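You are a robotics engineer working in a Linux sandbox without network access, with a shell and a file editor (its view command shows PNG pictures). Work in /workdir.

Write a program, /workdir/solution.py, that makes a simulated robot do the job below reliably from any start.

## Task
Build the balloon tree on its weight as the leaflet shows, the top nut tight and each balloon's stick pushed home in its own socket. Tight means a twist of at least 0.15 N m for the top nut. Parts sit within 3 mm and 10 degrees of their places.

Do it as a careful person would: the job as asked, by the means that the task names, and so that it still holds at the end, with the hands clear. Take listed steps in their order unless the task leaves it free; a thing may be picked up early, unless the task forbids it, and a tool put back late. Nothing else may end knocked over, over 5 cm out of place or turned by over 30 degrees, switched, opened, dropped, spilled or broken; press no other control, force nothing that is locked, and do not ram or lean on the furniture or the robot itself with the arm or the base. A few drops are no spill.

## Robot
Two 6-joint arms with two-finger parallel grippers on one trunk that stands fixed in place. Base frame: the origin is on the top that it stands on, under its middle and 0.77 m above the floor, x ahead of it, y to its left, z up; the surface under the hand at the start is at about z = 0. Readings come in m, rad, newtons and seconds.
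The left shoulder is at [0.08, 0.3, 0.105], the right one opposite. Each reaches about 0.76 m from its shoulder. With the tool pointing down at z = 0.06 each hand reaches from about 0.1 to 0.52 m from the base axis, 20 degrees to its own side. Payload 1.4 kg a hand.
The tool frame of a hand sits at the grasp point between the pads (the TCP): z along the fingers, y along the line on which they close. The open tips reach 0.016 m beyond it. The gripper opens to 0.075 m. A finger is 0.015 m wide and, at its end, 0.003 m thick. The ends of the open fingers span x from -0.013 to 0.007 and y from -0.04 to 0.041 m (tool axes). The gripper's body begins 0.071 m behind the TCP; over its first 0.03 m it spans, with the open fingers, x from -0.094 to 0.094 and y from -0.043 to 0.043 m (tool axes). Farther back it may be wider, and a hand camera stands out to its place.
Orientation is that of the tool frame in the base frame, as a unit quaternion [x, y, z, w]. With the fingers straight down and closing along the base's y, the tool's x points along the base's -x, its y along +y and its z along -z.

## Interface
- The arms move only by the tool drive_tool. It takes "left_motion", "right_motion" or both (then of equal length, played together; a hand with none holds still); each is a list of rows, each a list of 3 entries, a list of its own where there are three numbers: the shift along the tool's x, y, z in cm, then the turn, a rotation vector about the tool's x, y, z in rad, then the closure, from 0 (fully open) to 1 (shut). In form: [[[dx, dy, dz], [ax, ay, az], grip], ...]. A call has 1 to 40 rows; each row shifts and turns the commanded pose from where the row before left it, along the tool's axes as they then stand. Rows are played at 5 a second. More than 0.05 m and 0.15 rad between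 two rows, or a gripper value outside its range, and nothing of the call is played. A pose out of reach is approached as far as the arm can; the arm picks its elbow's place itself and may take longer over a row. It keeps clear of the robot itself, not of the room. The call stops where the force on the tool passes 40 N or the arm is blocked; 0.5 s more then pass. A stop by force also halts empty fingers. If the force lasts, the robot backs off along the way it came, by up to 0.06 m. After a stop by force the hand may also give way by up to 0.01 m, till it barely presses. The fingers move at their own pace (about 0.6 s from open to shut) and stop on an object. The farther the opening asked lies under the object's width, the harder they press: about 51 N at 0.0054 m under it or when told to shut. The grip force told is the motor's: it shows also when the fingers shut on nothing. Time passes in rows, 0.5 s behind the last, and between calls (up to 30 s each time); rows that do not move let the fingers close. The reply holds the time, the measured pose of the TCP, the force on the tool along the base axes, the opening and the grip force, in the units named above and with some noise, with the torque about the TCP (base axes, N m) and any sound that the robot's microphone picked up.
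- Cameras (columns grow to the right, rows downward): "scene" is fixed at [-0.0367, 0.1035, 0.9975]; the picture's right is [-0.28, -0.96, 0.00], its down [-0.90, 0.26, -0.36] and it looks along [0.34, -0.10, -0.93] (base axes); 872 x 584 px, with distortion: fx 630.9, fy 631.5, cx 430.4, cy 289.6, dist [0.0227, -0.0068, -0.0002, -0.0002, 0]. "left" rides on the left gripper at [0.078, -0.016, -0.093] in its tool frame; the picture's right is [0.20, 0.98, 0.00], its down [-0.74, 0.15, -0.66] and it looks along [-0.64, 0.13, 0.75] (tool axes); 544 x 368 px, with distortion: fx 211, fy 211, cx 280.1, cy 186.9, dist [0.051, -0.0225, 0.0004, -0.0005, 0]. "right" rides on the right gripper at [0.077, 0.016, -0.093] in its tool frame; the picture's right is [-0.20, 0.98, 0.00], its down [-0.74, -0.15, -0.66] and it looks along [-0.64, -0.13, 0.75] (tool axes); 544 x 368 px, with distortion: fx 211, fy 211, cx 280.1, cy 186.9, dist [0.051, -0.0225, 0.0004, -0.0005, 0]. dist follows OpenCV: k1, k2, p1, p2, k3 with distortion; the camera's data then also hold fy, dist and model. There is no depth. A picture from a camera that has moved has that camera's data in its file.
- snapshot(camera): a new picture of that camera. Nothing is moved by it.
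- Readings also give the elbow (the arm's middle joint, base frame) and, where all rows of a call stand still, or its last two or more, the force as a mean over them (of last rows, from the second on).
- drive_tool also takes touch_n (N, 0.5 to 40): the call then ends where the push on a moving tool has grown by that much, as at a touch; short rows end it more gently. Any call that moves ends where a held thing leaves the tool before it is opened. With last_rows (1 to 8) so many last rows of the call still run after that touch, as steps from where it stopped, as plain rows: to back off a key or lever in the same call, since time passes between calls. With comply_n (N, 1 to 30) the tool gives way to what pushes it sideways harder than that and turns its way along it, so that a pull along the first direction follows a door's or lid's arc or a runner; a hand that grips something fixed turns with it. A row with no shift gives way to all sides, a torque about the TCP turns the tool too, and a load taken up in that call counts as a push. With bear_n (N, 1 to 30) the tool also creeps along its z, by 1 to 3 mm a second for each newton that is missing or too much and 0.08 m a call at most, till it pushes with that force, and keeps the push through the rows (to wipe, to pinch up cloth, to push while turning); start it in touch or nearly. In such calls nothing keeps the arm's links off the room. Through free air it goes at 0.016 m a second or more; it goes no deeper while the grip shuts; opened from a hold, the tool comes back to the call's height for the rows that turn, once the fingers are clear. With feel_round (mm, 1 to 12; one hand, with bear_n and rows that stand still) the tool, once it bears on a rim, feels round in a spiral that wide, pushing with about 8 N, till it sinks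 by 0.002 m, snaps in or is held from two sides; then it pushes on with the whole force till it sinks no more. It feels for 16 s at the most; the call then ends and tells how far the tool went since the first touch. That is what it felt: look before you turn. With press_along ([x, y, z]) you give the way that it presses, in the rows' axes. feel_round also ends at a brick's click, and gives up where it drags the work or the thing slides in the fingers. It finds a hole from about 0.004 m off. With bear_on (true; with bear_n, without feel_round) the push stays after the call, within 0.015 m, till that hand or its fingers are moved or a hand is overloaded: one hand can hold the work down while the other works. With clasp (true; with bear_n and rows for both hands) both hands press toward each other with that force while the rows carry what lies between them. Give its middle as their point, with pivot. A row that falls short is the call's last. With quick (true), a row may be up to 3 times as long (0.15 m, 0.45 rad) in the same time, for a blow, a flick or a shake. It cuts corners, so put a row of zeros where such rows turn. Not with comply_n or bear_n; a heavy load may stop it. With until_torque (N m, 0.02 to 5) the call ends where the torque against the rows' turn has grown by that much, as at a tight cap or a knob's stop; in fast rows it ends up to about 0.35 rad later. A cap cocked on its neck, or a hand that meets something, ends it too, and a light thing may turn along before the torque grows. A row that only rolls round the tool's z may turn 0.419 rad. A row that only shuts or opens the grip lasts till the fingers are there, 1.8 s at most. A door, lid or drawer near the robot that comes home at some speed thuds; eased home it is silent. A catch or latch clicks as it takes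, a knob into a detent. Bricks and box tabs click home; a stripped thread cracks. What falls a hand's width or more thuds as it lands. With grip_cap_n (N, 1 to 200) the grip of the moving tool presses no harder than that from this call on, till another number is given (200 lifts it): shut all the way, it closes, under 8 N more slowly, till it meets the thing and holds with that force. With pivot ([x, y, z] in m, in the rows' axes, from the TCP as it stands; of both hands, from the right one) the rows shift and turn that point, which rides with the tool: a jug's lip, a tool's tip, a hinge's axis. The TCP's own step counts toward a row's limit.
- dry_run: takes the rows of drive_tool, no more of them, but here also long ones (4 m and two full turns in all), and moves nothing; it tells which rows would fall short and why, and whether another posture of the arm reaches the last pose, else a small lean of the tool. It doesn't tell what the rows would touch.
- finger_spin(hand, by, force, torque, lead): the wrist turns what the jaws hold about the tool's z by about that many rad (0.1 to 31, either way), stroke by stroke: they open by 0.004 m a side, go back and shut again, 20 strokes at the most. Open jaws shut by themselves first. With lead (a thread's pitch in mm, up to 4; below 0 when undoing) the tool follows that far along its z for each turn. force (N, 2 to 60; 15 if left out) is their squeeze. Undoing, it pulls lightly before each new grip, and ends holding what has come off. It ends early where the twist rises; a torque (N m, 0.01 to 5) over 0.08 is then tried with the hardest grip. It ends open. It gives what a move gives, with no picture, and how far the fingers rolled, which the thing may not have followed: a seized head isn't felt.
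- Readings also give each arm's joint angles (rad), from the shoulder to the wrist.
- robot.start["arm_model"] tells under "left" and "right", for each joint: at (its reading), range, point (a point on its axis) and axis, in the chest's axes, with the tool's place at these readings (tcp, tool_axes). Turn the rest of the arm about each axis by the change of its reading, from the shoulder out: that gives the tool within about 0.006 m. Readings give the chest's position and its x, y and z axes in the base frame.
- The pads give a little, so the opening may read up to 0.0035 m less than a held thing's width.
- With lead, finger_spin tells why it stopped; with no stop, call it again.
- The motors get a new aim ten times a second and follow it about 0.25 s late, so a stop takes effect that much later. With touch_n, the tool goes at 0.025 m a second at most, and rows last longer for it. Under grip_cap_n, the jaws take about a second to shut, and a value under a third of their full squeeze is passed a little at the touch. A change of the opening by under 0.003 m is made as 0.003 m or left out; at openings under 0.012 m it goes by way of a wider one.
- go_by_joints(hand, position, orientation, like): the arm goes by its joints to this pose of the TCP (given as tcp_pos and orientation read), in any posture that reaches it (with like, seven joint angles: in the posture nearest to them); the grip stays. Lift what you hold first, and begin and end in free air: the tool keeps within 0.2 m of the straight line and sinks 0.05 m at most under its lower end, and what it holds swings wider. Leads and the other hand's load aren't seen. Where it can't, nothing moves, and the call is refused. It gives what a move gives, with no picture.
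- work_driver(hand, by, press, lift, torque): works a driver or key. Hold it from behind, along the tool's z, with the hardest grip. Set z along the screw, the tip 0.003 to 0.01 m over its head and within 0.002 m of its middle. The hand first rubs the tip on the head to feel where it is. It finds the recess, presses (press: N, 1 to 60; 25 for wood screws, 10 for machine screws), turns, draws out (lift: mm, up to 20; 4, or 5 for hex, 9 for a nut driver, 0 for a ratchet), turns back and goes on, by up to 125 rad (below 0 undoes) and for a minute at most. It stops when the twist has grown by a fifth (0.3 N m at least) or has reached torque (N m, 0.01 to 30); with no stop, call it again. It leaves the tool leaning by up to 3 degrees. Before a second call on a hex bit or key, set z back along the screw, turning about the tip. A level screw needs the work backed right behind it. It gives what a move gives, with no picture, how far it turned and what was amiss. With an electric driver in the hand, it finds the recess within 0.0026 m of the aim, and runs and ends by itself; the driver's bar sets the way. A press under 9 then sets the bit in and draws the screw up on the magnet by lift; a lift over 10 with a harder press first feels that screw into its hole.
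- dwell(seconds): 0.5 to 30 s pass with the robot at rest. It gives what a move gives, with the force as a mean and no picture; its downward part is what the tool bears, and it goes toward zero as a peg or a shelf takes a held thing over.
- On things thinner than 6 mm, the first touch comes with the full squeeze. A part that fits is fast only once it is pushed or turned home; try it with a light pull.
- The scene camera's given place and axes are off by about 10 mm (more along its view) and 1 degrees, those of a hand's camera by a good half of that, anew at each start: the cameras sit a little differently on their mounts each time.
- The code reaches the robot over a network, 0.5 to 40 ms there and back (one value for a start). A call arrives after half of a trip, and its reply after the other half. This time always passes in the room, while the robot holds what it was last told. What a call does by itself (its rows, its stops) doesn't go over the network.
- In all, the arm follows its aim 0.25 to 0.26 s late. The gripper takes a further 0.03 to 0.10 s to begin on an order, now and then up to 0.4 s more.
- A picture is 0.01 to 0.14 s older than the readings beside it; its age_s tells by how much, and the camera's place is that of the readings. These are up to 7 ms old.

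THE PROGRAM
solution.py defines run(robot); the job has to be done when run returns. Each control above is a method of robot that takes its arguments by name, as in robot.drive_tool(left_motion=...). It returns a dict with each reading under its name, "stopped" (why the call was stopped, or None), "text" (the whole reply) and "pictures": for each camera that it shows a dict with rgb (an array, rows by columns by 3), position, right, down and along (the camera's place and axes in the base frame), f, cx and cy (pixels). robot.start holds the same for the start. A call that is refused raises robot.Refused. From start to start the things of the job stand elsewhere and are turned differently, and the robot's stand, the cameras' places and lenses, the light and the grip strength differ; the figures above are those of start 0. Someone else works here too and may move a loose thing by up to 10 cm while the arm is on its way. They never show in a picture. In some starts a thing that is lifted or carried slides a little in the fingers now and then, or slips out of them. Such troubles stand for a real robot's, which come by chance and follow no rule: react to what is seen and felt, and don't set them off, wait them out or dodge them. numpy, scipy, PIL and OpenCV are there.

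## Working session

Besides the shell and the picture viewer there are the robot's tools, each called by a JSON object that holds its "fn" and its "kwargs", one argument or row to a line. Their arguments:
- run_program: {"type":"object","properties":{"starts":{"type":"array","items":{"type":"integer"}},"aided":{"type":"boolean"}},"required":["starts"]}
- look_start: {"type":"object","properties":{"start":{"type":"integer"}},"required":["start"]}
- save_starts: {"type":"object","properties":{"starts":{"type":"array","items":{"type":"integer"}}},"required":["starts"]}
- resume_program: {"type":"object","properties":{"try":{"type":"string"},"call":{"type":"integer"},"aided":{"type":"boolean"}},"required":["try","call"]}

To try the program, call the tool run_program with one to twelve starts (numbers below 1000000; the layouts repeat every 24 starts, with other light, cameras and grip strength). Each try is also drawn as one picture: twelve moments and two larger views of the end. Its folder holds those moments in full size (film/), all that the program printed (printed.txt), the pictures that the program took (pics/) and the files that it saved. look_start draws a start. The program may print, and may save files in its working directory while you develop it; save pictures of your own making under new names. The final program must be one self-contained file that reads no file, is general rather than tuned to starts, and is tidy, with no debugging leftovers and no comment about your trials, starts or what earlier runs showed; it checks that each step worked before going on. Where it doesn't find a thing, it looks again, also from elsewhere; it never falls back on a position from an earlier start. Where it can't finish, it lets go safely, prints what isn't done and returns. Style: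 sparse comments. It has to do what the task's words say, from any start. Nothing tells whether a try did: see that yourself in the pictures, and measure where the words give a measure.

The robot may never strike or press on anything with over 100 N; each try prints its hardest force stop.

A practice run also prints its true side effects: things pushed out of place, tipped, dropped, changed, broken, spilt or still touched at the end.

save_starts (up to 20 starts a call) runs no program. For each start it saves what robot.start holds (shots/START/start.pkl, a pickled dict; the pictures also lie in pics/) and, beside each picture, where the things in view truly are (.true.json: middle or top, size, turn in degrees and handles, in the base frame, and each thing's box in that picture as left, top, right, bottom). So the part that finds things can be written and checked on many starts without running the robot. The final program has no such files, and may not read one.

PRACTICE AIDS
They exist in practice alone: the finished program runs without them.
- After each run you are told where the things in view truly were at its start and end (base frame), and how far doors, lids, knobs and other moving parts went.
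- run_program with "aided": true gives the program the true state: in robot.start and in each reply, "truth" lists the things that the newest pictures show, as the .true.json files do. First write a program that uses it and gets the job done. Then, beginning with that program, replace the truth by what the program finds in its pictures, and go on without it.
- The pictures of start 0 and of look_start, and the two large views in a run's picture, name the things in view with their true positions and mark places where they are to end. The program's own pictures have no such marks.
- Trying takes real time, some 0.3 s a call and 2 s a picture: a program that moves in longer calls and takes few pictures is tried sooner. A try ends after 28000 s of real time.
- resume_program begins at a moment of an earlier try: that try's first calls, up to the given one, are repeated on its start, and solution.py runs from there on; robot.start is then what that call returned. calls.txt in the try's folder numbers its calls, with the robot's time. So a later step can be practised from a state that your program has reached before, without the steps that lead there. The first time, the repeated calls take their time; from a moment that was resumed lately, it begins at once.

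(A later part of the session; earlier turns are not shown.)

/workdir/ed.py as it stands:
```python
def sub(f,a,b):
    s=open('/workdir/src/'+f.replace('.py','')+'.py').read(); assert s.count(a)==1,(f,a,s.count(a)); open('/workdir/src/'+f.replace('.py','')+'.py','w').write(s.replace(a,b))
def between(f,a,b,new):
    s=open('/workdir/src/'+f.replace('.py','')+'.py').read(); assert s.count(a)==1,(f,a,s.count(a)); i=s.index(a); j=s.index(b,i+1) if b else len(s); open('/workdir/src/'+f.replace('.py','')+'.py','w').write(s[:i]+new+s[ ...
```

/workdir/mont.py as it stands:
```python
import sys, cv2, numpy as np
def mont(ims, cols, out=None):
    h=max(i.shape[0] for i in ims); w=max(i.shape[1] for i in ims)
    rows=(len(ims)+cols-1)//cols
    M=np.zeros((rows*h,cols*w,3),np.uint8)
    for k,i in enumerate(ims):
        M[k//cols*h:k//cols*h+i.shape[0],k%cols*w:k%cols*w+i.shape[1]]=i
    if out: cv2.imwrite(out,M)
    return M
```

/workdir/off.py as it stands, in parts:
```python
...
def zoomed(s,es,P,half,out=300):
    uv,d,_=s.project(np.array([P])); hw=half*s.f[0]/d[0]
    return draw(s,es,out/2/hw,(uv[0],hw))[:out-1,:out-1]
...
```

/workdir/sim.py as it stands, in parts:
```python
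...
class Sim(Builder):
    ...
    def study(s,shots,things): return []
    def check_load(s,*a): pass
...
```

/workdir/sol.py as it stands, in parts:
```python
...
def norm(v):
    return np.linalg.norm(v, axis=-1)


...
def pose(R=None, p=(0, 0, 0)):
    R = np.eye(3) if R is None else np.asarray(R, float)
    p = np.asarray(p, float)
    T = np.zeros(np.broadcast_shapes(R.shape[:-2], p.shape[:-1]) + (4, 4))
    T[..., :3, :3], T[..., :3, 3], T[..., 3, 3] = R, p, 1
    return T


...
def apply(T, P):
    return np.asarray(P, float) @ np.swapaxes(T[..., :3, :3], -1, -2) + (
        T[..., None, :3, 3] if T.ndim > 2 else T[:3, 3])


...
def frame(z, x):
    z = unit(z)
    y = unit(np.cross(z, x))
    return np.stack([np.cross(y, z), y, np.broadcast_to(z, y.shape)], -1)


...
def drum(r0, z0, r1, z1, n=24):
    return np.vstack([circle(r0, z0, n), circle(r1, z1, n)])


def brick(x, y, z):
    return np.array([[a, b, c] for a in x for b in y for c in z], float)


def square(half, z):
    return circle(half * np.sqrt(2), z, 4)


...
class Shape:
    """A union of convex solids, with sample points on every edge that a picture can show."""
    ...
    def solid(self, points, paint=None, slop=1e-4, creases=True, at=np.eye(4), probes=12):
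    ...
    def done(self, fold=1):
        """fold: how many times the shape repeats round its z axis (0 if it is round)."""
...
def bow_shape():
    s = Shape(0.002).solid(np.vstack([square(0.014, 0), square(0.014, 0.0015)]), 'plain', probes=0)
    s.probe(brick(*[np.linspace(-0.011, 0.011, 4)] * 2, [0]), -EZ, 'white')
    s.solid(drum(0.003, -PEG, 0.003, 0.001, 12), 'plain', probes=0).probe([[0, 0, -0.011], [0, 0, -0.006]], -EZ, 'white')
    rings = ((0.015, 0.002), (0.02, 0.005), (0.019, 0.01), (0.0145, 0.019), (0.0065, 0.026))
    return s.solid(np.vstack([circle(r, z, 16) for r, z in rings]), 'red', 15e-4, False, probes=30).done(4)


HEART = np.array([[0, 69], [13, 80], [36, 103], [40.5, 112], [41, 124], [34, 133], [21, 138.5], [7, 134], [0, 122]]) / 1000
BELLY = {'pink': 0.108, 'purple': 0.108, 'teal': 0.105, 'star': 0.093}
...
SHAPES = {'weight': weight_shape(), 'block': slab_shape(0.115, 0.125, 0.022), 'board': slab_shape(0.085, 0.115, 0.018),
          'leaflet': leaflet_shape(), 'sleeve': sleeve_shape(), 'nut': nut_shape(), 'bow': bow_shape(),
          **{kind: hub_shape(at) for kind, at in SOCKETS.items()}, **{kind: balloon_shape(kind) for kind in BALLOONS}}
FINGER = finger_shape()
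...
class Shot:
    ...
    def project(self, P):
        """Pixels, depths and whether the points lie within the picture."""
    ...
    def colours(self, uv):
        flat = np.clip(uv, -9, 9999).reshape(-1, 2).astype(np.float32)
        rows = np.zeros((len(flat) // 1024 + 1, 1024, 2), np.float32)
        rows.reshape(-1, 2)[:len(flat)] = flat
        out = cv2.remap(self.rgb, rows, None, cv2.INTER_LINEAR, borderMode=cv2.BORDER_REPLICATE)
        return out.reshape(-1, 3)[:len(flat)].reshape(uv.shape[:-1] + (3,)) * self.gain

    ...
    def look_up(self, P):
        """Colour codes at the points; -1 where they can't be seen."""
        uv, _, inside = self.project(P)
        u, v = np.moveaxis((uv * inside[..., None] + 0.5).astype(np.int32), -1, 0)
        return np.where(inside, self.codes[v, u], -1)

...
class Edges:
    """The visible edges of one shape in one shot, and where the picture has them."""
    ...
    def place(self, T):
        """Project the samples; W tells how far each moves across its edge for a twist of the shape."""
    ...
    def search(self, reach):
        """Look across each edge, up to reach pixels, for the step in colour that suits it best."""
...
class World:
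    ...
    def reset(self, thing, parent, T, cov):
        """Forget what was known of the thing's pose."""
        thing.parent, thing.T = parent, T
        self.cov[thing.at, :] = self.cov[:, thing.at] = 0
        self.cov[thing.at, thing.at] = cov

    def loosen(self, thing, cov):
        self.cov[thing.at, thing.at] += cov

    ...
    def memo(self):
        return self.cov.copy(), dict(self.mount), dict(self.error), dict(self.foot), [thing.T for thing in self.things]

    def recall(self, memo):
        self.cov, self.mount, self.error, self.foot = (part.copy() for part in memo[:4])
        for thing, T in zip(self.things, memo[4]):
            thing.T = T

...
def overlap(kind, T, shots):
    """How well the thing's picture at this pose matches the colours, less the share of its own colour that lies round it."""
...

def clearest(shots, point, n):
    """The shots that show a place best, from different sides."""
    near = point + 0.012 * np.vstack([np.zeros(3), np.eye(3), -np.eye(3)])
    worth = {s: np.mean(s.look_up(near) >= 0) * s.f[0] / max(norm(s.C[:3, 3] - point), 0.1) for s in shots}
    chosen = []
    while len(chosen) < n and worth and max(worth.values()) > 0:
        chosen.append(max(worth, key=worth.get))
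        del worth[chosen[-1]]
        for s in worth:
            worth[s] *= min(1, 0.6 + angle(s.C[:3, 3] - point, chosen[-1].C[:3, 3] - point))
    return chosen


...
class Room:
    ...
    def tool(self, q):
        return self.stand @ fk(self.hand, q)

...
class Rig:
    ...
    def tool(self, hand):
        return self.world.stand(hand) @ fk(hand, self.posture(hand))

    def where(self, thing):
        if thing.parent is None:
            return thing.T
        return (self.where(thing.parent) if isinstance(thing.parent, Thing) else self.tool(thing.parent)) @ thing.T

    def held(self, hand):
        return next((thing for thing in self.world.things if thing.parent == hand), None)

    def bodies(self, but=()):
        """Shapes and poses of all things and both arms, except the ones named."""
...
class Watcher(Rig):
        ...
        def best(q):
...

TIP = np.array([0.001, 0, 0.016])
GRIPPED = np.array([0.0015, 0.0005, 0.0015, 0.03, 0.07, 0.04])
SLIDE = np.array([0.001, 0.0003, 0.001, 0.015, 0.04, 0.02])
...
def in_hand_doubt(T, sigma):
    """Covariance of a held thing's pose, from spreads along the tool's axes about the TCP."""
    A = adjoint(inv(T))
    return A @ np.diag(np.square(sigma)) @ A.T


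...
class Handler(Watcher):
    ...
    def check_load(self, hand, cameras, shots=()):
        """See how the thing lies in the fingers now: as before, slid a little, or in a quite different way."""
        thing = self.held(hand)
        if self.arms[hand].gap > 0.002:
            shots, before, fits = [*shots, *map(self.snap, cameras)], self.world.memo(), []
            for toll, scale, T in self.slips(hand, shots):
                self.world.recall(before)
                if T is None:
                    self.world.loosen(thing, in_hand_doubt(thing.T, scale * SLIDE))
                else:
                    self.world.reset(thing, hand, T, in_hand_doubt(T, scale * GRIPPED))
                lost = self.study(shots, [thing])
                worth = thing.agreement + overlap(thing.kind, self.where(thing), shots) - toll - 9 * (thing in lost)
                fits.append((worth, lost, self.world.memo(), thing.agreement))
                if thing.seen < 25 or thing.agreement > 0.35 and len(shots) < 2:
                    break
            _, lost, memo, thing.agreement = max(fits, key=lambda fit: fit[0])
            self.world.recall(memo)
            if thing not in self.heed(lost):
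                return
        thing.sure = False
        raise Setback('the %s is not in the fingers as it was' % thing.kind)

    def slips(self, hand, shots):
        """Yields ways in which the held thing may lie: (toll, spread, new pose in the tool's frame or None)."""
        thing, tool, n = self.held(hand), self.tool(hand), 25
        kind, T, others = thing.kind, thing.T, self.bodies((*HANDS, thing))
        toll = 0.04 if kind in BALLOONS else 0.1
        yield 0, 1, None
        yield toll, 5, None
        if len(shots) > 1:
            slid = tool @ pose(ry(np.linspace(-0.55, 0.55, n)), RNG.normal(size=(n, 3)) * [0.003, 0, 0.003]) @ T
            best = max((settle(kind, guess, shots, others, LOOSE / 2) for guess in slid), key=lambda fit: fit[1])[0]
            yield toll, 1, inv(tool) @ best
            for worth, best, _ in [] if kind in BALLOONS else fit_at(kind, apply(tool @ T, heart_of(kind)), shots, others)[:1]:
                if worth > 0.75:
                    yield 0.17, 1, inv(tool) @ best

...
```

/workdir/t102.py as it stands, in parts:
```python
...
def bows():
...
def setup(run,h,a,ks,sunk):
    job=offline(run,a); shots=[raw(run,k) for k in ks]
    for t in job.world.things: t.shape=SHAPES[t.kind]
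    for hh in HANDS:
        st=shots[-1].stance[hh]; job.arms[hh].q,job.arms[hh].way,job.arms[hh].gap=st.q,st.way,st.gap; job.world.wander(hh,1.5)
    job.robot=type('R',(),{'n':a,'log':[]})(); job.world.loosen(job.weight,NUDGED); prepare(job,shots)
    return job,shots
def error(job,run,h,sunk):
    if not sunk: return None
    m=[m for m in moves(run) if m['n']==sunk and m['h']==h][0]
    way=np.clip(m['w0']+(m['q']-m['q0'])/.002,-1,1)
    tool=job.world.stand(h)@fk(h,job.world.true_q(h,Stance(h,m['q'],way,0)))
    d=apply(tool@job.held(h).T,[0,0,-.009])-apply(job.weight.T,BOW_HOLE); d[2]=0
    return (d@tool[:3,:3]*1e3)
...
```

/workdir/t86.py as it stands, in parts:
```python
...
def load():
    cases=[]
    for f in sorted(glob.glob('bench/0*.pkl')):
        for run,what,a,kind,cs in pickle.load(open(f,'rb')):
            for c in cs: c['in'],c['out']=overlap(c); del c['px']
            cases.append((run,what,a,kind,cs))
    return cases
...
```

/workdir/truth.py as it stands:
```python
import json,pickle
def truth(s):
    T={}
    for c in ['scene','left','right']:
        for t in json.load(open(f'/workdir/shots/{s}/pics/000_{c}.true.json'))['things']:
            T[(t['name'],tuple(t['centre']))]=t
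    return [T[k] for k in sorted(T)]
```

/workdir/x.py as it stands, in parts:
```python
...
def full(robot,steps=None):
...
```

View /workdir/v/a.png

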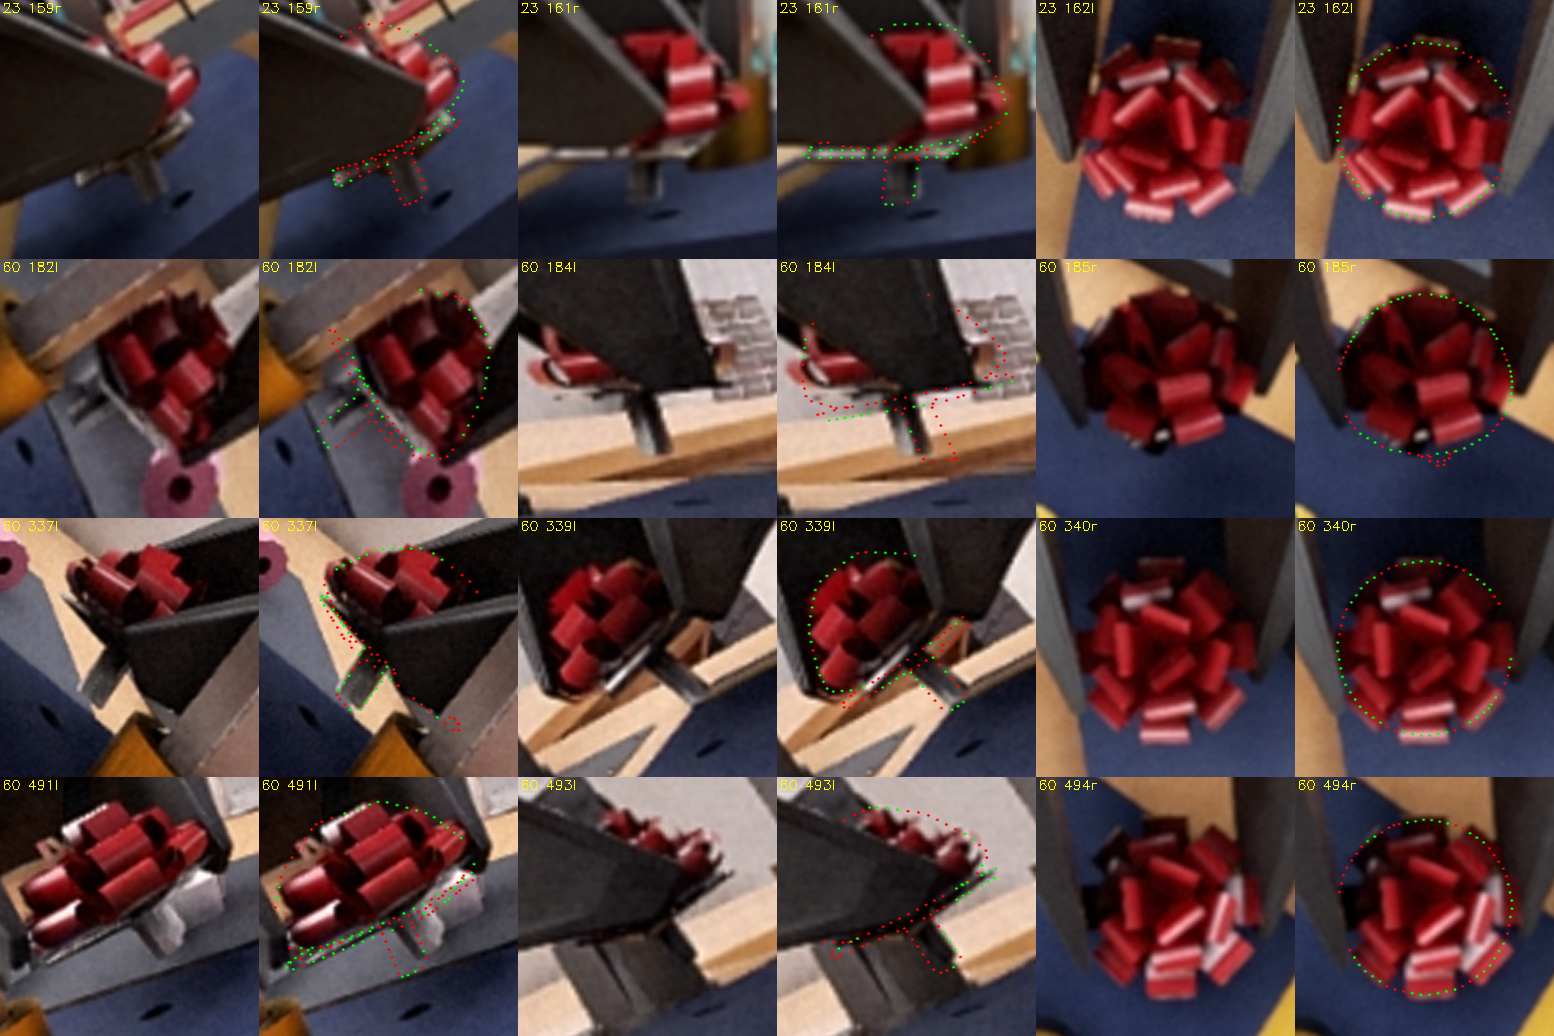

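```bash
cd /workdir && export OMP_NUM_THREADS=1 OPENBLAS_NUM_THREADS=1 && sed -n 1,48p src/f_find.py && sed -n 100,117p src/f_find.py && grep -n "def zoomed" -A14 off.py
```

```text
# ---------------------------------------------------------------- finding things

RNG = np.random.default_rng(0)
BODY_PAINT = {'purple': 'purple', 'teal': 'teal', 'pink': 'pink', 'star': 'gold', 'bow': 'red', 'nut': 'rose',
              'hub4': 'white', 'hub2': 'white', 'sleeve': 'gold'}
NEEDED = {'purple': 2, 'teal': 2, 'pink': 2, 'star': 1, 'bow': 1, 'nut': 1, 'hub4': 1, 'hub2': 1, 'sleeve': 2}
RESTING = {'sleeve': (0, 90), 'nut': (0, 90), 'bow': (0, 39, 129, 180), 'hub2': (0, 90, 180), 'hub4': (0, 180)}
SUNK = {'bow': 0, **dict.fromkeys(BALLOONS, 0.018)}
LOOSE, SEATED = np.repeat([0.006, 0.24], 3), np.array([0.006, 0.006, 0.001, 0.03, 0.03, 0.24])
EVIDENCE = np.concatenate([PAINT_TABLE + 0.4 * np.clip(1 - PAINT_TABLE - GROUND, 0, 1), [1 - GROUND]])


def heart_of(kind):
    return np.array([0, 0, BELLY.get(kind, {'bow': 0.011, 'hub4': 0.011, 'hub2': 0.011}.get(kind, 0))])


def floor_height(P, supports):
    height = np.zeros(P.shape[:-1])
    for shape, T in supports:
        top = shape.solids[0][3].max(0)
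        inside = (np.abs((P - T[:3, 3]) @ T[:3, :2]) < top[:2] - 0.002).all(-1)
        height = np.maximum(height, inside * top[2])
    return height


def misfit(P, supports):
    """A toll for each set of points that sinks into the tops or floats over them."""
    above = (P[..., 2] - floor_height(P, supports)).min(1)
    return np.minimum(10 * np.maximum(-above, 0), 0.3) + np.minimum(4 * np.maximum(above - 0.008, 0), 0.15)


def colour_score(shape, Ts, shots, supports=None):
    """How well the colours in the shots agree with the shape standing at each of the poses."""
    P = apply(Ts, shape.probes[:, :3])
    N = shape.probes[:, 3:6] @ np.swapaxes(Ts[:, :3, :3], 1, 2)
    paint = shape.probes[:, 6].astype(int)
    total, count = 0, 0
    for shot in shots:
        codes = shot.look_up(P)
        facing = np.sum(N * (shot.C[:3, 3] - Ts[:, None, :3, 3]), -1) >= 0
        seen = (codes >= 0) * np.where(facing, 1, 0.5)
        total = total + EVIDENCE[np.where(facing, paint, -1), codes] * seen
        count = count + seen
    return ((total + 0.3) / (count + 1)).mean(1) - (misfit(P, supports) if supports else 0)


        score = np.maximum(score, tried.max(1))
    return best_distinct(kind, Ts, score, chains)


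def find_standing(kind, shots, xs, ys, yaws):
    """The pose of something that stands flat on the table."""
    grid = brick(xs, ys, yaws)
    seeds = pose(rz(grid[:, 2]), grid * [1, 1, 0])
    Ts, score = climb(kind, seeds, shots, [0.015, 0.015, 0, 0, 0, 0.15], chains=3, rounds=10)
    return Ts[0], score[0]


def doubt(kind, T, sigma):
    """Covariance of a pose in its own axes, from spreads along the base's axes about the thing's heart."""
    A = adjoint(pose(T[:3, :3].T, heart_of(kind)))
    return A @ np.diag(np.square(sigma)) @ A.T


27:def zoomed(s,es,P,half,out=300):
28-    uv,d,_=s.project(np.array([P])); hw=half*s.f[0]/d[0]
29-    return draw(s,es,out/2/hw,(uv[0],hw))[:out-1,:out-1]
30-def edges_of(s,shape,T,others=()):
31-    e=Edges(s,shape,T,s.bodies+list(others))
32-    if e.count<3: return []
33-    e.place(T); e.search(np.full(e.count,1.5)); return [e]
34-def gauge(w,s):
35-    tr=[t for t in truth(s) if t['name'] in KIND]; A=np.array([t.T[:2,3] for t in w.things[:3]]); B=np.array([[t for t in tr if KIND[t['name']]==x.kind][0]['centre'][:2] for x in w.things[:3]])
36-    a,b=A-A.mean(0),B-B.mean(0); th=np.arctan2(np.sum(a[:,0]*b[:,1]-a[:,1]*b[:,0]),np.sum(a*b)); G=pose(None,np.r_[B.mean(0),0])@pose(rz(th))@pose(None,-np.r_[A.mean(0),0])
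37-    return G,tr,'gauge %.1f° res %.1f wyaw %.0f |'%(np.degrees(th),1e3*norm(apply(G,np.c_[A,[0]*3])[:,:2]-B).max(),wrap(np.degrees(heading(w.things[2].T[:3,0])+th)-[t for t in tr if 'weight' in t['name']][0]['yaw'],360))
38-def report(w,found,s):
39-    G,tr,out=gauge(w,s)
40-    for kind,worth,T,cov in found:
41-        c=apply(G@T,SHAPES[kind].middle); t=min([t for t in tr if KIND[t['name']]==kind],key=lambda t:norm(c-t['centre']))
```

```bash
cd /workdir && export OMP_NUM_THREADS=1 OPENBLAS_NUM_THREADS=1 && cat src/a_geom.py | sed -n 1,95p
```

```text
import time
from functools import partial
from itertools import islice, product

import cv2
import numpy as np
from scipy import ndimage, optimize
from scipy.spatial import ConvexHull
from scipy.spatial.transform import Rotation

PI = np.pi
EX, EY, EZ = np.eye(3)


# ---------------------------------------------------------------- geometry

def unit(v):
    v = np.asarray(v, float)
    return v / np.maximum(np.linalg.norm(v, axis=-1, keepdims=True), 1e-12)


def norm(v):
    return np.linalg.norm(v, axis=-1)


def wrap(a, period=2 * PI):
    return (a + period / 2) % period - period / 2


def axis_turn(k, a):
    a = np.asarray(a, float)
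    R = np.zeros(a.shape + (3, 3))
    i, j = (k + 1) % 3, (k + 2) % 3
    R[..., k, k] = 1
    R[..., i, i] = R[..., j, j] = np.cos(a)
    R[..., j, i] = np.sin(a)
    R[..., i, j] = -R[..., j, i]
    return R


def rx(a):
    return axis_turn(0, a)


def ry(a):
    return axis_turn(1, a)


def rz(a):
    return axis_turn(2, a)


def rexp(v):
    return cv2.Rodrigues(np.asarray(v, float).reshape(3, 1))[0]


def rlog(R):
    return Rotation.from_matrix(R).as_rotvec()


def pose(R=None, p=(0, 0, 0)):
    R = np.eye(3) if R is None else np.asarray(R, float)
    p = np.asarray(p, float)
    T = np.zeros(np.broadcast_shapes(R.shape[:-2], p.shape[:-1]) + (4, 4))
    T[..., :3, :3], T[..., :3, 3], T[..., 3, 3] = R, p, 1
    return T


def inv(T):
    Rt = np.swapaxes(T[..., :3, :3], -1, -2)
    return pose(Rt, -(Rt @ T[..., :3, 3:])[..., 0])


def apply(T, P):
    return np.asarray(P, float) @ np.swapaxes(T[..., :3, :3], -1, -2) + (
        T[..., None, :3, 3] if T.ndim > 2 else T[:3, 3])


def shifted(T, d):
    return pose(None, d) @ T


def twist(x):
    return pose(rexp(x[3:]), x[:3])


def untwist(T):
    return np.r_[T[:3, 3], rlog(T[:3, :3])]


def frame(z, x):
    z = unit(z)
    y = unit(np.cross(z, x))
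    return np.stack([np.cross(y, z), y, np.broadcast_to(z, y.shape)], -1)
```

```bash
cd /workdir && export OMP_NUM_THREADS=1 OPENBLAS_NUM_THREADS=1 && cat > t104.py <<'E'
from t102 import *
def peg_shape():
    s=Shape(0.001).solid(np.vstack([square(0.014,0),square(0.014,0.0015)]))
    return s.solid(drum(0.003,-PEG,0.003,0.001,12),'plain',creases=False).done(0)
PEGS=peg_shape()
def peg_fit(T,shots,others,soft=.08,toll=.15):
    steps=np.arange(-10,11)*0.0007
    d=brick(steps,steps,np.arange(-5,6)*0.001)
    Ts=T@pose(frame([0,0,.03]-d*[1,1,0],EX),d*[0,0,1]+[0,0,.022])@pose(None,[0,0,-.022])
    score=-toll*norm(d/.007)**2; used=0
    for shot in shots:
        e=Edges(shot,PEGS,T,shot.bodies+others,1.5)
        if e.count<10: continue
        e.place(T); P=PEGS.P[e.i]
        uv=shot.project(apply(Ts,P))[0]
        step=norm(shot.colours(uv+e.normal)-shot.colours(uv-e.normal))**2
        step=step/(step+soft**2)
        across=np.cross(EZ,apply(inv(T),shot.C[:3,3]))
        side=np.where(P[:,2]<1e-4-PEG,0,np.sign(P@across))
        parts=[step[:,side==k].mean(1) for k in(-1,0,1) if np.sum(side==k)>2]
        inside=PAINT['plain'][shot.look_up(apply(Ts,brick([0],[0],[-.011,-.009,-.007])))].mean(1)
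        if len(parts)>1: score=score+np.prod(parts,0)**(1/len(parts))*(.5+.5*inside); used+=1
    k=score.argmax()
    return Ts[k],score[k],used,d[k]
if __name__=='__main__':
    ims=[]; E=[];E0=[]; rng=np.random.default_rng(0)
    for case in bows()[int(sys.argv[1]):int(sys.argv[2])]:
        run,h,a,ks,sunk=case; job,shots=setup(*case); t=job.held(h)
        job.check_load(h,[],shots); e0=error(job,run,h,sunk); t0=time.time()
        T,sc,used,d=peg_fit(job.where(t),shots,job.bodies((*HANDS,t)))
        t.T=inv(job.tool(h))@T; e=error(job,run,h,sunk)
        print(run,a,'%.2f %d'%(sc,used),(d*1e3).round(1),None if e is None else '%.1f -> %.1f'%(norm(e0),norm(e)),'%.1fs'%(time.time()-t0),flush=True)
        if e is not None: E.append(norm(e)); E0.append(norm(e0))
        for s in shots[:-1][:2]:
            ed=Edges(s,PEGS,T,s.bodies); es=[]
            if ed.count>2: ed.place(T); ed.search(np.full(ed.count,1.5)); es=[ed]
            s.n=run[9:]+' '+s.n+(' %.1f'%norm(e) if e is not None else ''); ims.append(zoomed(s,es,apply(T,[0,0,-.004]),0.02,200))
    print(np.sort(E0).round(1),np.sort(E).round(1),sep='\n'); mont(ims,8,'v/b%s.png'%sys.argv[1])
E
(python t104.py 0 19 > o1.txt 2>&1 & python t104.py 19 40 > o2.txt 2>&1; wait; cat o1.txt o2.txt)
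```

```text
040_start0 174 1.74 2 [0.7 1.4 1. ] 1.0 -> 1.4 0.0s
040_start10 84 1.91 2 [-0.7  0.7  0. ] 0.4 -> 1.3 0.0s
040_start13 198 1.53 2 [ 0.  0. -1.] 1.5 -> 1.6 0.0s
040_start14 203 1.50 2 [0.7 0.  1. ] 0.5 -> 0.9 0.0s
040_start17 168 1.83 2 [-0.7  0.7  1. ] 0.3 -> 1.1 0.0s
040_start20 175 1.65 2 [-0.7 -0.7  1. ] 0.3 -> 0.9 0.0s
040_start21 136 1.40 2 [-0.7  0.   3. ] 0.0 -> 0.7 0.0s
040_start22 176 1.29 2 [-0.7  0.7  0. ] 0.6 -> 0.5 0.0s
040_start23 130 2.83 3 [0.7 0.7 0. ] None 0.1s
040_start23 226 1.36 2 [-0.7  3.5  1. ] 8.0 -> 4.5 0.1s
040_start6 150 1.64 2 [0.7 0.  0. ] 0.8 -> 1.4 0.0s
041_start17 164 1.55 2 [0.7 0.  0. ] None 0.0s
041_start17 213 1.60 2 [0.7 0.  2. ] 0.6 -> 0.7 0.0s
041_start23 154 0.92 2 [ 4.2 -0.7  0. ] 3.8 -> 3.0 0.0s
041_start25 153 1.27 2 [-0.7 -1.4  0. ] 0.8 -> 1.2 0.0s
041_start26 152 1.38 2 [2.8 1.4 1. ] 1.2 -> 2.0 0.1s
041_start27 149 1.72 2 [0.7 1.4 1. ] 0.4 -> 1.3 0.0s
041_start28 151 1.68 2 [0. 0. 1.] 1.0 -> 1.0 0.0s
041_start29 153 0.75 1 [-1.4  0.   1. ] 0.2 -> 1.3 0.0s
[0.  0.2 0.3 0.3 0.4 0.4 0.5 0.6 0.6 0.8 0.8 1.  1.  1.2 1.5 3.8 8. ]
[0.5 0.7 0.7 0.9 0.9 1.  1.1 1.2 1.3 1.3 1.3 1.4 1.4 1.6 2.  3.  4.5]
041_start31 169 1.72 2 [0.  1.4 0. ] 0.9 -> 1.1 0.0s
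041_start32 129 1.69 2 [-1.4 -1.4  1. ] 1.2 -> 3.2 0.0s
041_start33 202 1.70 2 [0.7 0.  1. ] 0.7 -> 0.2 0.1s
042_start48 179 1.69 2 [1.4 0.  0. ] 0.9 -> 2.2 0.0s
042_start49 158 1.36 2 [1.4 0.  0. ] 1.3 -> 0.2 0.0s
042_start50 198 1.68 2 [-0.7 -1.4  0. ] 0.4 -> 1.2 0.0s
042_start54 149 1.38 2 [ 2.1 -0.7  1. ] 0.6 -> 1.8 0.0s
042_start58 86 1.38 2 [2.8 0.7 0. ] 0.7 -> 2.3 0.0s
042_start59 191 1.44 2 [-0.7 -1.4  0. ] 0.2 -> 1.6 0.0s
042_start60 179 1.42 2 [-0.7 -4.2  3. ] None 0.0s
042_start60 333 1.77 2 [ 2.1 -1.4  0. ] None 0.0s
042_start60 487 1.27 2 [ 1.4 -2.8  2. ] 3.7 -> 0.9 0.1s
042_start60 626 1.80 2 [1.4 0.  0. ] 1.0 -> 0.9 0.1s
042_start61 175 1.83 2 [0. 0. 2.] 0.5 -> 0.5 0.0s
042_start62 172 1.68 2 [0. 0. 1.] 0.4 -> 0.4 0.0s
042_start63 166 1.52 2 [-1.4 -1.4  1. ] 1.0 -> 1.2 0.1s
042_start64 229 1.55 2 [0.  1.4 0. ] 0.4 -> 1.9 0.0s
042_start65 201 1.57 2 [ 0.   0.7 -1. ] 0.3 -> 0.7 0.0s
[0.2 0.3 0.4 0.4 0.4 0.5 0.6 0.7 0.7 0.9 0.9 1.  1.  1.2 1.3 3.7]
[0.2 0.2 0.4 0.5 0.7 0.9 0.9 1.1 1.2 1.2 1.6 1.8 1.9 2.2 2.3 3.2]
```

```bash
cd /workdir && export OMP_NUM_THREADS=1 OPENBLAS_NUM_THREADS=1 && cat > t105.py <<'E'
from t102 import *
from t104 import PEGS
def peg_scores(T,Ts,shots,others,soft):
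    score,count=0,.01
    for shot in shots:
        e=Edges(shot,PEGS,T,shot.bodies+others,1.5)
        if e.count<10: continue
        e.place(T); P=PEGS.P[e.i]
        uv=shot.project(apply(Ts,P))[0]
        step=norm(shot.colours(uv+.7*e.normal)-shot.colours(uv-.7*e.normal))
        step=step/(step+soft)
        across=np.cross(EZ,apply(inv(T),shot.C[:3,3]))
        side=np.where(P[:,2]<1e-4-PEG,0,np.sign(P@across))
        parts=[step[:,side==k].mean(1) for k in(-1,0,1) if np.sum(side==k)>2]
        if len(parts)>1: score=score+np.prod(parts,0)**(1/len(parts)); count+=1
    return score/max(count,2)+0*Ts[:,0,0]
def peg_fit(T,shots,others,soft,toll=.05):
    steps=np.arange(-10,11)*0.0007
    d=brick(steps,steps,np.arange(-5,6)*0.001)
    Ts=T@pose(frame([0,0,.03]-d*[1,1,0],EX),d*[0,0,1]+[0,0,.022])@pose(None,[0,0,-.022])
    return Ts[np.argmax(peg_scores(T,Ts,shots,others,soft)-toll*norm(d/.007)**2)]
def hyps(job,h,shots,soft):
    t=job.held(h); before=job.world.memo(); others=job.bodies((*HANDS,t)); out=[]
    def gen():
        for k,x in enumerate(job.slips(h,shots)):
            yield x
            if k==0: Tp=inv(job.tool(h))@peg_fit(job.where(t),shots,others,soft)
        yield .1,1,Tp
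        yield .1,.4,Tp
    for toll,scale,T in gen():
        job.world.recall(before)
        if T is None: job.world.loosen(t,in_hand_doubt(t.T,scale*SLIDE))
        else: job.world.reset(t,h,T,in_hand_doubt(T,scale*GRIPPED))
        lost=job.study(shots,[t]); W=job.where(t)
        e=error(job,run,h,sunk)
        out.append((toll,t.agreement+overlap('bow',W,shots)-9*(t in lost),peg_scores(W,W[None],shots,others,soft)[0],np.nan if e is None else norm(e)))
    return np.array(out)
R=[]
for case in bows()[int(sys.argv[1]):int(sys.argv[2])]:
    run,h,a,ks,sunk=case
    for pert in (0,1):
        job,shots=setup(*case); t=job.held(h)
        if pert: t.T=pose(rx(.17*(-1)**a))@t.T
        o=hyps(job,h,shots,.08); R.append((run,a,pert,o))
        if not pert: print(run[4:],a,' | '.join('%.2f %.2f %.1f'%(x[1],x[2],x[3]) for x in o),flush=True)
pickle.dump(R,open('t105_%s.pkl'%sys.argv[1],'wb'))
E
(python t105.py 0 19 > o1.txt 2>&1 & python t105.py 19 40 > o2.txt 2>&1; wait; cat o1.txt o2.txt)
```

```text
start0 174 1.05 0.56 1.0 | 1.08 0.64 1.7 | 1.09 0.61 1.4 | 1.07 0.64 1.5 | 1.08 0.68 1.7 | 1.09 0.69 1.7
start10 84 1.05 0.86 0.4 | 1.03 0.87 0.8 | 1.07 0.86 1.1 | 1.10 0.83 1.5 | 1.05 0.86 0.6 | 1.05 0.86 0.5
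start13 198 0.94 0.65 1.5 | 0.92 0.60 1.6 | 0.97 0.68 1.5 | 0.84 0.46 1.1 | 0.95 0.66 1.6 | 0.95 0.66 1.5
start14 203 0.93 0.54 0.5 | 0.92 0.44 0.6 | 0.97 0.65 1.1 | 1.00 0.58 3.2 | 0.96 0.65 0.6 | 0.94 0.65 0.6
start17 168 1.02 0.69 0.3 | 0.97 0.64 0.3 | 1.10 0.74 0.5 | 0.75 0.14 12.0 | 1.07 0.73 0.6 | 1.08 0.76 0.9
start20 175 1.14 0.62 0.3 | 1.13 0.57 0.3 | 1.14 0.66 0.4 | 1.14 0.60 0.7 | 1.15 0.63 0.5 | 1.15 0.64 0.5
start21 136 1.05 0.28 0.0 | 0.98 0.27 0.7 | 1.08 0.55 0.6 | 1.08 0.47 2.5 | 1.10 0.55 0.1 | 1.11 0.55 0.2
start22 176 1.02 0.39 0.6 | 0.92 0.35 0.3 | 1.02 0.42 0.3 | 0.87 0.38 4.4 | 1.05 0.45 0.4 | 1.04 0.49 0.3
start23 130 0.54 0.29 nan | 0.56 0.32 nan | 0.58 0.34 nan | 0.85 0.50 nan | 0.43 0.52 nan | 0.43 0.55 nan
start23 226 0.48 0.19 0.5 | 0.46 0.27 1.8 | 0.56 0.30 3.4 | 1.15 0.40 6.1 | 0.38 0.38 4.3 | 0.40 0.41 4.2
start6 150 1.01 0.62 0.8 | 1.01 0.64 0.9 | 1.03 0.65 1.1 | 0.99 0.44 1.3 | 1.01 0.65 1.0 | 1.01 0.66 1.1
start17 164 1.15 0.62 nan | 1.15 0.61 nan | 1.19 0.37 nan | 0.98 0.00 nan | 1.21 0.65 nan | 1.19 0.65 nan
start17 213 1.15 0.51 0.6 | 1.14 0.60 1.5 | 1.12 0.63 2.1 | 1.13 0.59 2.6 | 1.12 0.63 1.4 | 1.12 0.62 0.5
start23 154 0.94 0.34 1.0 | 1.05 0.45 1.7 | 1.06 0.41 1.9 | 0.94 0.00 7.1 | 1.06 0.45 2.1 | 1.07 0.45 2.4
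start25 153 1.07 0.49 0.8 | 1.08 0.51 0.5 | 1.05 0.44 2.3 | 1.08 0.48 0.2 | 1.07 0.53 0.5 | 1.05 0.54 0.6
start26 152 0.95 0.31 1.2 | 0.83 0.47 3.7 | 0.99 0.37 0.6 | 1.05 0.64 0.7 | 0.95 0.49 0.7 | 0.96 0.52 0.8
start27 149 1.01 0.63 0.4 | 1.01 0.64 0.4 | 1.02 0.64 2.0 | 1.04 0.73 1.6 | 1.00 0.73 1.4 | 1.01 0.73 1.8
start28 151 1.08 0.67 1.0 | 1.08 0.65 1.6 | 1.08 0.67 1.7 | 1.08 0.60 1.2 | 1.10 0.61 0.9 | 1.09 0.67 1.2
start29 153 1.13 0.26 0.2 | 1.19 0.29 0.9 | 1.12 0.40 4.1 | 1.14 0.28 1.5 | 1.19 0.30 0.8 | 1.16 0.30 0.9
start31 169 1.01 0.68 0.4 | 1.01 0.68 0.8 | 1.15 0.73 0.9 | 1.12 0.72 1.4 | 1.03 0.74 0.7 | 1.02 0.76 1.3
start32 129 1.06 0.59 1.2 | 1.07 0.31 0.5 | 1.06 0.29 0.3 | 1.07 0.56 1.3 | 1.04 0.26 4.2 | 0.99 0.37 5.9
start33 202 1.04 0.54 0.7 | 1.00 0.61 0.7 | 0.98 0.44 3.2 | 0.92 0.44 10.0 | 1.06 0.65 0.8 | 1.08 0.67 0.6
start48 179 1.17 0.65 0.9 | 1.17 0.64 0.6 | 1.17 0.64 0.4 | 1.08 0.65 0.5 | 1.15 0.65 0.9 | 1.15 0.65 1.3
start49 158 1.05 0.57 1.3 | 1.05 0.57 1.3 | 1.07 0.58 1.1 | 0.92 0.32 6.9 | 1.05 0.61 0.4 | 1.02 0.61 0.6
start50 198 1.00 0.59 0.4 | 1.01 0.66 0.9 | 0.78 0.42 6.3 | 0.83 0.38 1.4 | 1.03 0.64 0.7 | 1.00 0.64 0.8
start54 149 1.04 0.43 0.6 | 1.07 0.42 0.4 | 1.08 0.51 0.7 | 1.06 0.45 2.3 | 1.08 0.52 0.7 | 1.06 0.58 0.8
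start58 86 1.06 0.43 0.7 | 1.07 0.45 0.1 | 1.03 0.34 2.9 | 0.93 0.41 5.7 | 1.08 0.47 3.6 | 1.08 0.49 3.4
start59 191 1.01 0.45 0.2 | 1.01 0.25 0.8 | 1.07 0.26 1.8 | 1.03 0.29 0.6 | 1.05 0.26 1.7 | 1.04 0.28 1.7
start60 179 1.03 0.44 nan | 1.11 0.57 nan | 1.09 0.55 nan | 0.91 0.24 nan | 1.09 0.59 nan | 1.07 0.61 nan
start60 333 1.06 0.70 nan | 1.00 0.62 nan | 1.12 0.68 nan | 0.89 0.00 nan | 1.07 0.71 nan | 1.07 0.72 nan
start60 487 0.99 0.37 3.7 | 0.98 0.39 3.6 | 1.03 0.49 4.5 | 1.03 0.46 3.0 | 1.05 0.46 0.7 | 1.05 0.43 0.5
start60 626 1.10 0.63 1.0 | 1.06 0.57 0.8 | 1.05 0.55 1.1 | 1.10 0.54 4.4 | 1.04 0.58 1.0 | 1.05 0.63 0.9
start61 175 1.05 0.69 0.5 | 1.06 0.61 0.7 | 1.02 0.47 5.5 | 1.14 0.64 0.4 | 1.00 0.73 0.2 | 1.00 0.73 0.1
start62 172 1.07 0.62 0.4 | 1.03 0.51 0.4 | 1.03 0.61 0.7 | 0.97 0.53 2.2 | 1.08 0.64 0.5 | 1.07 0.66 0.6
start63 166 1.08 0.40 1.0 | 1.08 0.39 1.8 | 1.07 0.33 0.8 | 1.10 0.51 0.7 | 1.07 0.45 1.3 | 1.11 0.59 1.1
start64 229 1.08 0.67 0.4 | 1.09 0.66 0.7 | 1.11 0.67 0.5 | 1.07 0.51 4.0 | 1.10 0.64 0.7 | 1.08 0.65 0.5
start65 201 0.74 0.51 0.9 | 0.74 0.49 0.8 | 0.70 0.42 11.7 | 1.01 0.67 0.1 | 0.65 0.58 1.0 | 0.66 0.58 1.0
```

```bash
cd /workdir && cat > t106.py <<'E'
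import pickle,numpy as np
R=pickle.load(open('t105_0.pkl','rb'))+pickle.load(open('t105_19.pkl','rb'))
R=[r for r in R if not np.isnan(r[3][0,3]) and r[0]!='040_start23']
np.set_printoptions(linewidth=200)
for name,drop in (('old',[-1,-2]),('+1',[-1]),('+.4',[-2])):
  for w in (0,.5,1,2):
    for tp in (0.05,.1) if name!='old' else (0,):
        row=[]
        for pert in (0,1):
            E=[]
            for run,a,p,o in R:
                if p!=pert: continue
                o=o.copy(); o[-2:,0]=tp; s=o[:,1]+w*o[:,2]-o[:,0]; s[drop]=-99; E.append(o[s.argmax(),3])
            E=np.sort(E); row.append('rms %.2f med %.1f top %s'%(np.sqrt(np.mean(E**2)),np.median(E),E[-5:].round(1)))
        print(name,w,tp,' || '.join(row))
E
python t106.py
```

```text
old 0 0 rms 1.04 med 0.7 top [1.2 1.3 1.5 1.9 3.7] || rms 3.63 med 3.4 top [5.  5.1 5.2 6.6 6.9]
old 0.5 0 rms 1.13 med 0.6 top [1.2 1.3 1.5 1.7 4.5] || rms 3.02 med 2.4 top [4.2 4.6 4.8 5.1 6.9]
old 1 0 rms 1.38 med 0.7 top [1.5 1.7 1.7 4.1 4.5] || rms 2.80 med 1.7 top [4.  4.1 4.6 5.9 6.9]
old 2 0 rms 1.45 med 0.8 top [1.7 1.7 2.1 4.1 4.5] || rms 2.84 med 1.7 top [4.1 4.5 4.6 5.7 6.9]
+1 0 0.05 rms 0.85 med 0.7 top [1.2 1.2 1.3 1.5 2.1] || rms 2.89 med 1.6 top [4.8 5.  5.1 5.2 6.6]
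+1 0 0.1 rms 1.04 med 0.7 top [1.2 1.3 1.5 1.9 3.7] || rms 3.16 med 2.8 top [4.8 5.  5.1 5.2 6.6]
+1 0.5 0.05 rms 0.88 med 0.7 top [1.2 1.3 1.5 1.7 2.1] || rms 1.76 med 0.9 top [3.1 3.3 3.5 4.1 4.6]
+1 0.5 0.1 rms 0.82 med 0.6 top [1.  1.2 1.3 1.5 2.1] || rms 1.96 med 1.3 top [3.3 3.5 3.8 4.1 4.6]
+1 1 0.05 rms 1.12 med 0.8 top [1.4 1.5 1.7 2.1 3.6] || rms 1.78 med 0.9 top [3.1 3.3 3.5 4.1 4.6]
+1 1 0.1 rms 1.39 med 0.7 top [1.5 1.7 2.1 4.1 4.5] || rms 1.94 med 1.2 top [3.3 3.5 4.  4.1 4.6]
+1 2 0.05 rms 1.30 med 0.7 top [1.5 1.7 2.1 3.6 4.1] || rms 1.61 med 0.9 top [2.5 3.  3.1 3.4 4. ]
+1 2 0.1 rms 1.54 med 0.8 top [1.7 1.7 3.6 4.1 4.5] || rms 1.73 med 1.3 top [2.5 3.  3.1 4.  4.1]
+.4 0 0.05 rms 0.88 med 0.7 top [1.2 1.2 1.3 1.5 2.4] || rms 2.95 med 2.0 top [4.8 5.  5.1 5.2 6.6]
+.4 0 0.1 rms 1.08 med 0.7 top [1.2 1.3 1.5 2.4 3.7] || rms 3.15 med 2.8 top [4.8 5.  5.1 5.2 6.6]
+.4 0.5 0.05 rms 1.08 med 0.6 top [1.3 1.5 1.7 2.4 3.4] || rms 1.77 med 1.0 top [3.2 3.3 3.3 3.5 4.6]
+.4 0.5 0.1 rms 1.17 med 0.6 top [1.2 1.3 1.5 2.4 4.5] || rms 2.10 med 1.2 top [3.3 3.5 3.8 4.1 4.6]
+.4 1 0.05 rms 1.34 med 0.8 top [1.7 1.8 2.4 3.4 4.1] || rms 1.89 med 0.8 top [3.2 3.3 3.5 4.6 5.6]
+.4 1 0.1 rms 1.41 med 0.7 top [1.5 1.7 2.4 4.1 4.5] || rms 1.89 med 1.1 top [3.3 3.3 3.5 4.1 4.6]
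+.4 2 0.05 rms 1.55 med 0.8 top [1.8 2.4 3.4 4.1 4.5] || rms 1.68 med 0.8 top [2.5 2.5 3.2 3.3 5.6]
+.4 2 0.1 rms 1.61 med 0.9 top [2.1 2.4 3.4 4.1 4.5] || rms 1.68 med 0.9 top [2.5 2.5 3.2 3.3 5.6]
```

```bash
cd /workdir && export OMP_NUM_THREADS=1 OPENBLAS_NUM_THREADS=1 && python - <<'E'
from ed import *
sub('c_models',"""HEART = np.array(""","""def peg_shape():
    s = Shape(0.001).solid(np.vstack([square(0.014, 0), square(0.014, 0.0015)]))
    return s.solid(drum(0.003, -PEG, 0.003, 0.001, 12), 'plain', creases=False).done(0)


HEART = np.array(""")
sub('c_models',"'bow': bow_shape(),\n","'bow': bow_shape(), 'peg': peg_shape(),\n")
sub('f_find',"def clearest(shots, point, n):","""def peg_score(T, Ts, shots, others):
    \"\"\"How well the shots show both flanks and the end of the bow's peg, for each of its poses near T.\"\"\"
    scores = [np.zeros(len(Ts))]
    for shot in shots:
        e = Edges(shot, SHAPES['peg'], T, shot.bodies + others, 1.5)
        if e.count > 9:
            e.place(T)
            P = e.shape.P[e.i]
            uv = shot.project(apply(Ts, P))[0]
            step = norm(shot.colours(uv + 0.7 * e.normal) - shot.colours(uv - 0.7 * e.normal))
            side = np.sign(P @ np.cross(EZ, apply(inv(T), shot.C[:3, 3]))) * (P[:, 2] > 1e-4 - PEG)
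            parts = [(step / (step + 0.08))[:, side == k].mean(1) for k in (-1, 0, 1) if np.sum(side == k) > 2]
            if len(parts) > 1:
                scores.append(np.prod(parts, 0) ** (1 / len(parts)))
    return sum(scores) / max(len(scores) - 1, 2)


def fit_peg(T, shots, others):
    \"\"\"The bow's pose, tilted and shifted a little from T, that suits its peg best.\"\"\"
    steps = np.arange(-10, 11) * 0.0007
    d = brick(steps, steps, np.arange(-5, 6) * 0.001)
    Ts = T @ pose(frame(0.03 * EZ - d * [1, 1, 0], EX), (d + 0.022) * EZ) @ pose(None, -0.022 * EZ)
    return Ts[np.argmax(peg_score(T, Ts, shots, others) - 0.05 * norm(d / 0.007) ** 2)]


def clearest(shots, point, n):""")
sub('k_job',"""                lost = self.study(shots, [thing])
                worth = thing.agreement + overlap(thing.kind, self.where(thing), shots) - toll - 9 * (thing in lost)
""","""                lost = self.study(shots, [thing])
                T = self.where(thing)
                worth = thing.agreement + overlap(thing.kind, T, shots) - toll - 9 * (thing in lost)
                if thing.kind == 'bow':
                    worth += 0.5 * peg_score(T, T[None], shots, self.bodies((*HANDS, thing)))[0]
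""")
sub('k_job',"""        yield 0, 1, None
        yield toll, 5, None
""","""        yield 0, 1, None
        if kind == 'bow' and len(shots) > 1:
            yield 0.07, PS, inv(self.tool(hand)) @ fit_peg(self.where(thing), shots, others)
        yield toll, 5, None
""")
sub('k_job',"TIP = np.array","PS = 1\nTIP = np.array")
E
cat > t107.py <<'E'
from t102 import *
for ps in map(float,sys.argv[1:]):
  sol.PS=ps
  for pert in (0,1):
    E=[]
    for case in bows():
        run,h,a,ks,sunk=case
        if not sunk or run=='040_start23': continue
        job,shots=setup(*case); t=job.held(h)
        if pert: t.T=pose(rx(.17*(-1)**a))@t.T
        job.check_load(h,[],shots); E.append(norm(error(job,run,h,sunk)))
    E=np.sort(E); print(ps,pert,'rms %.2f med %.1f top %s'%(np.sqrt(np.mean(E**2)),np.median(E),E[-6:].round(1)),flush=True)
E
python -c "import dev"; (python t107.py 1 > o1.txt 2>&1 & python t107.py 2.5 > o2.txt 2>&1; wait; cat o1.txt o2.txt)
```

```text
1.0 0 rms 0.87 med 0.7 top [1.  1.2 1.3 1.5 1.7 2.1]
1.0 1 rms 1.77 med 1.1 top [2.5 2.9 3.1 3.3 3.5 4.1]
2.5 0 rms 0.88 med 0.7 top [1.2 1.2 1.3 1.5 1.7 2. ]
2.5 1 rms 1.88 med 1.0 top [2.9 3.  3.3 3.5 4.1 4.6]
```

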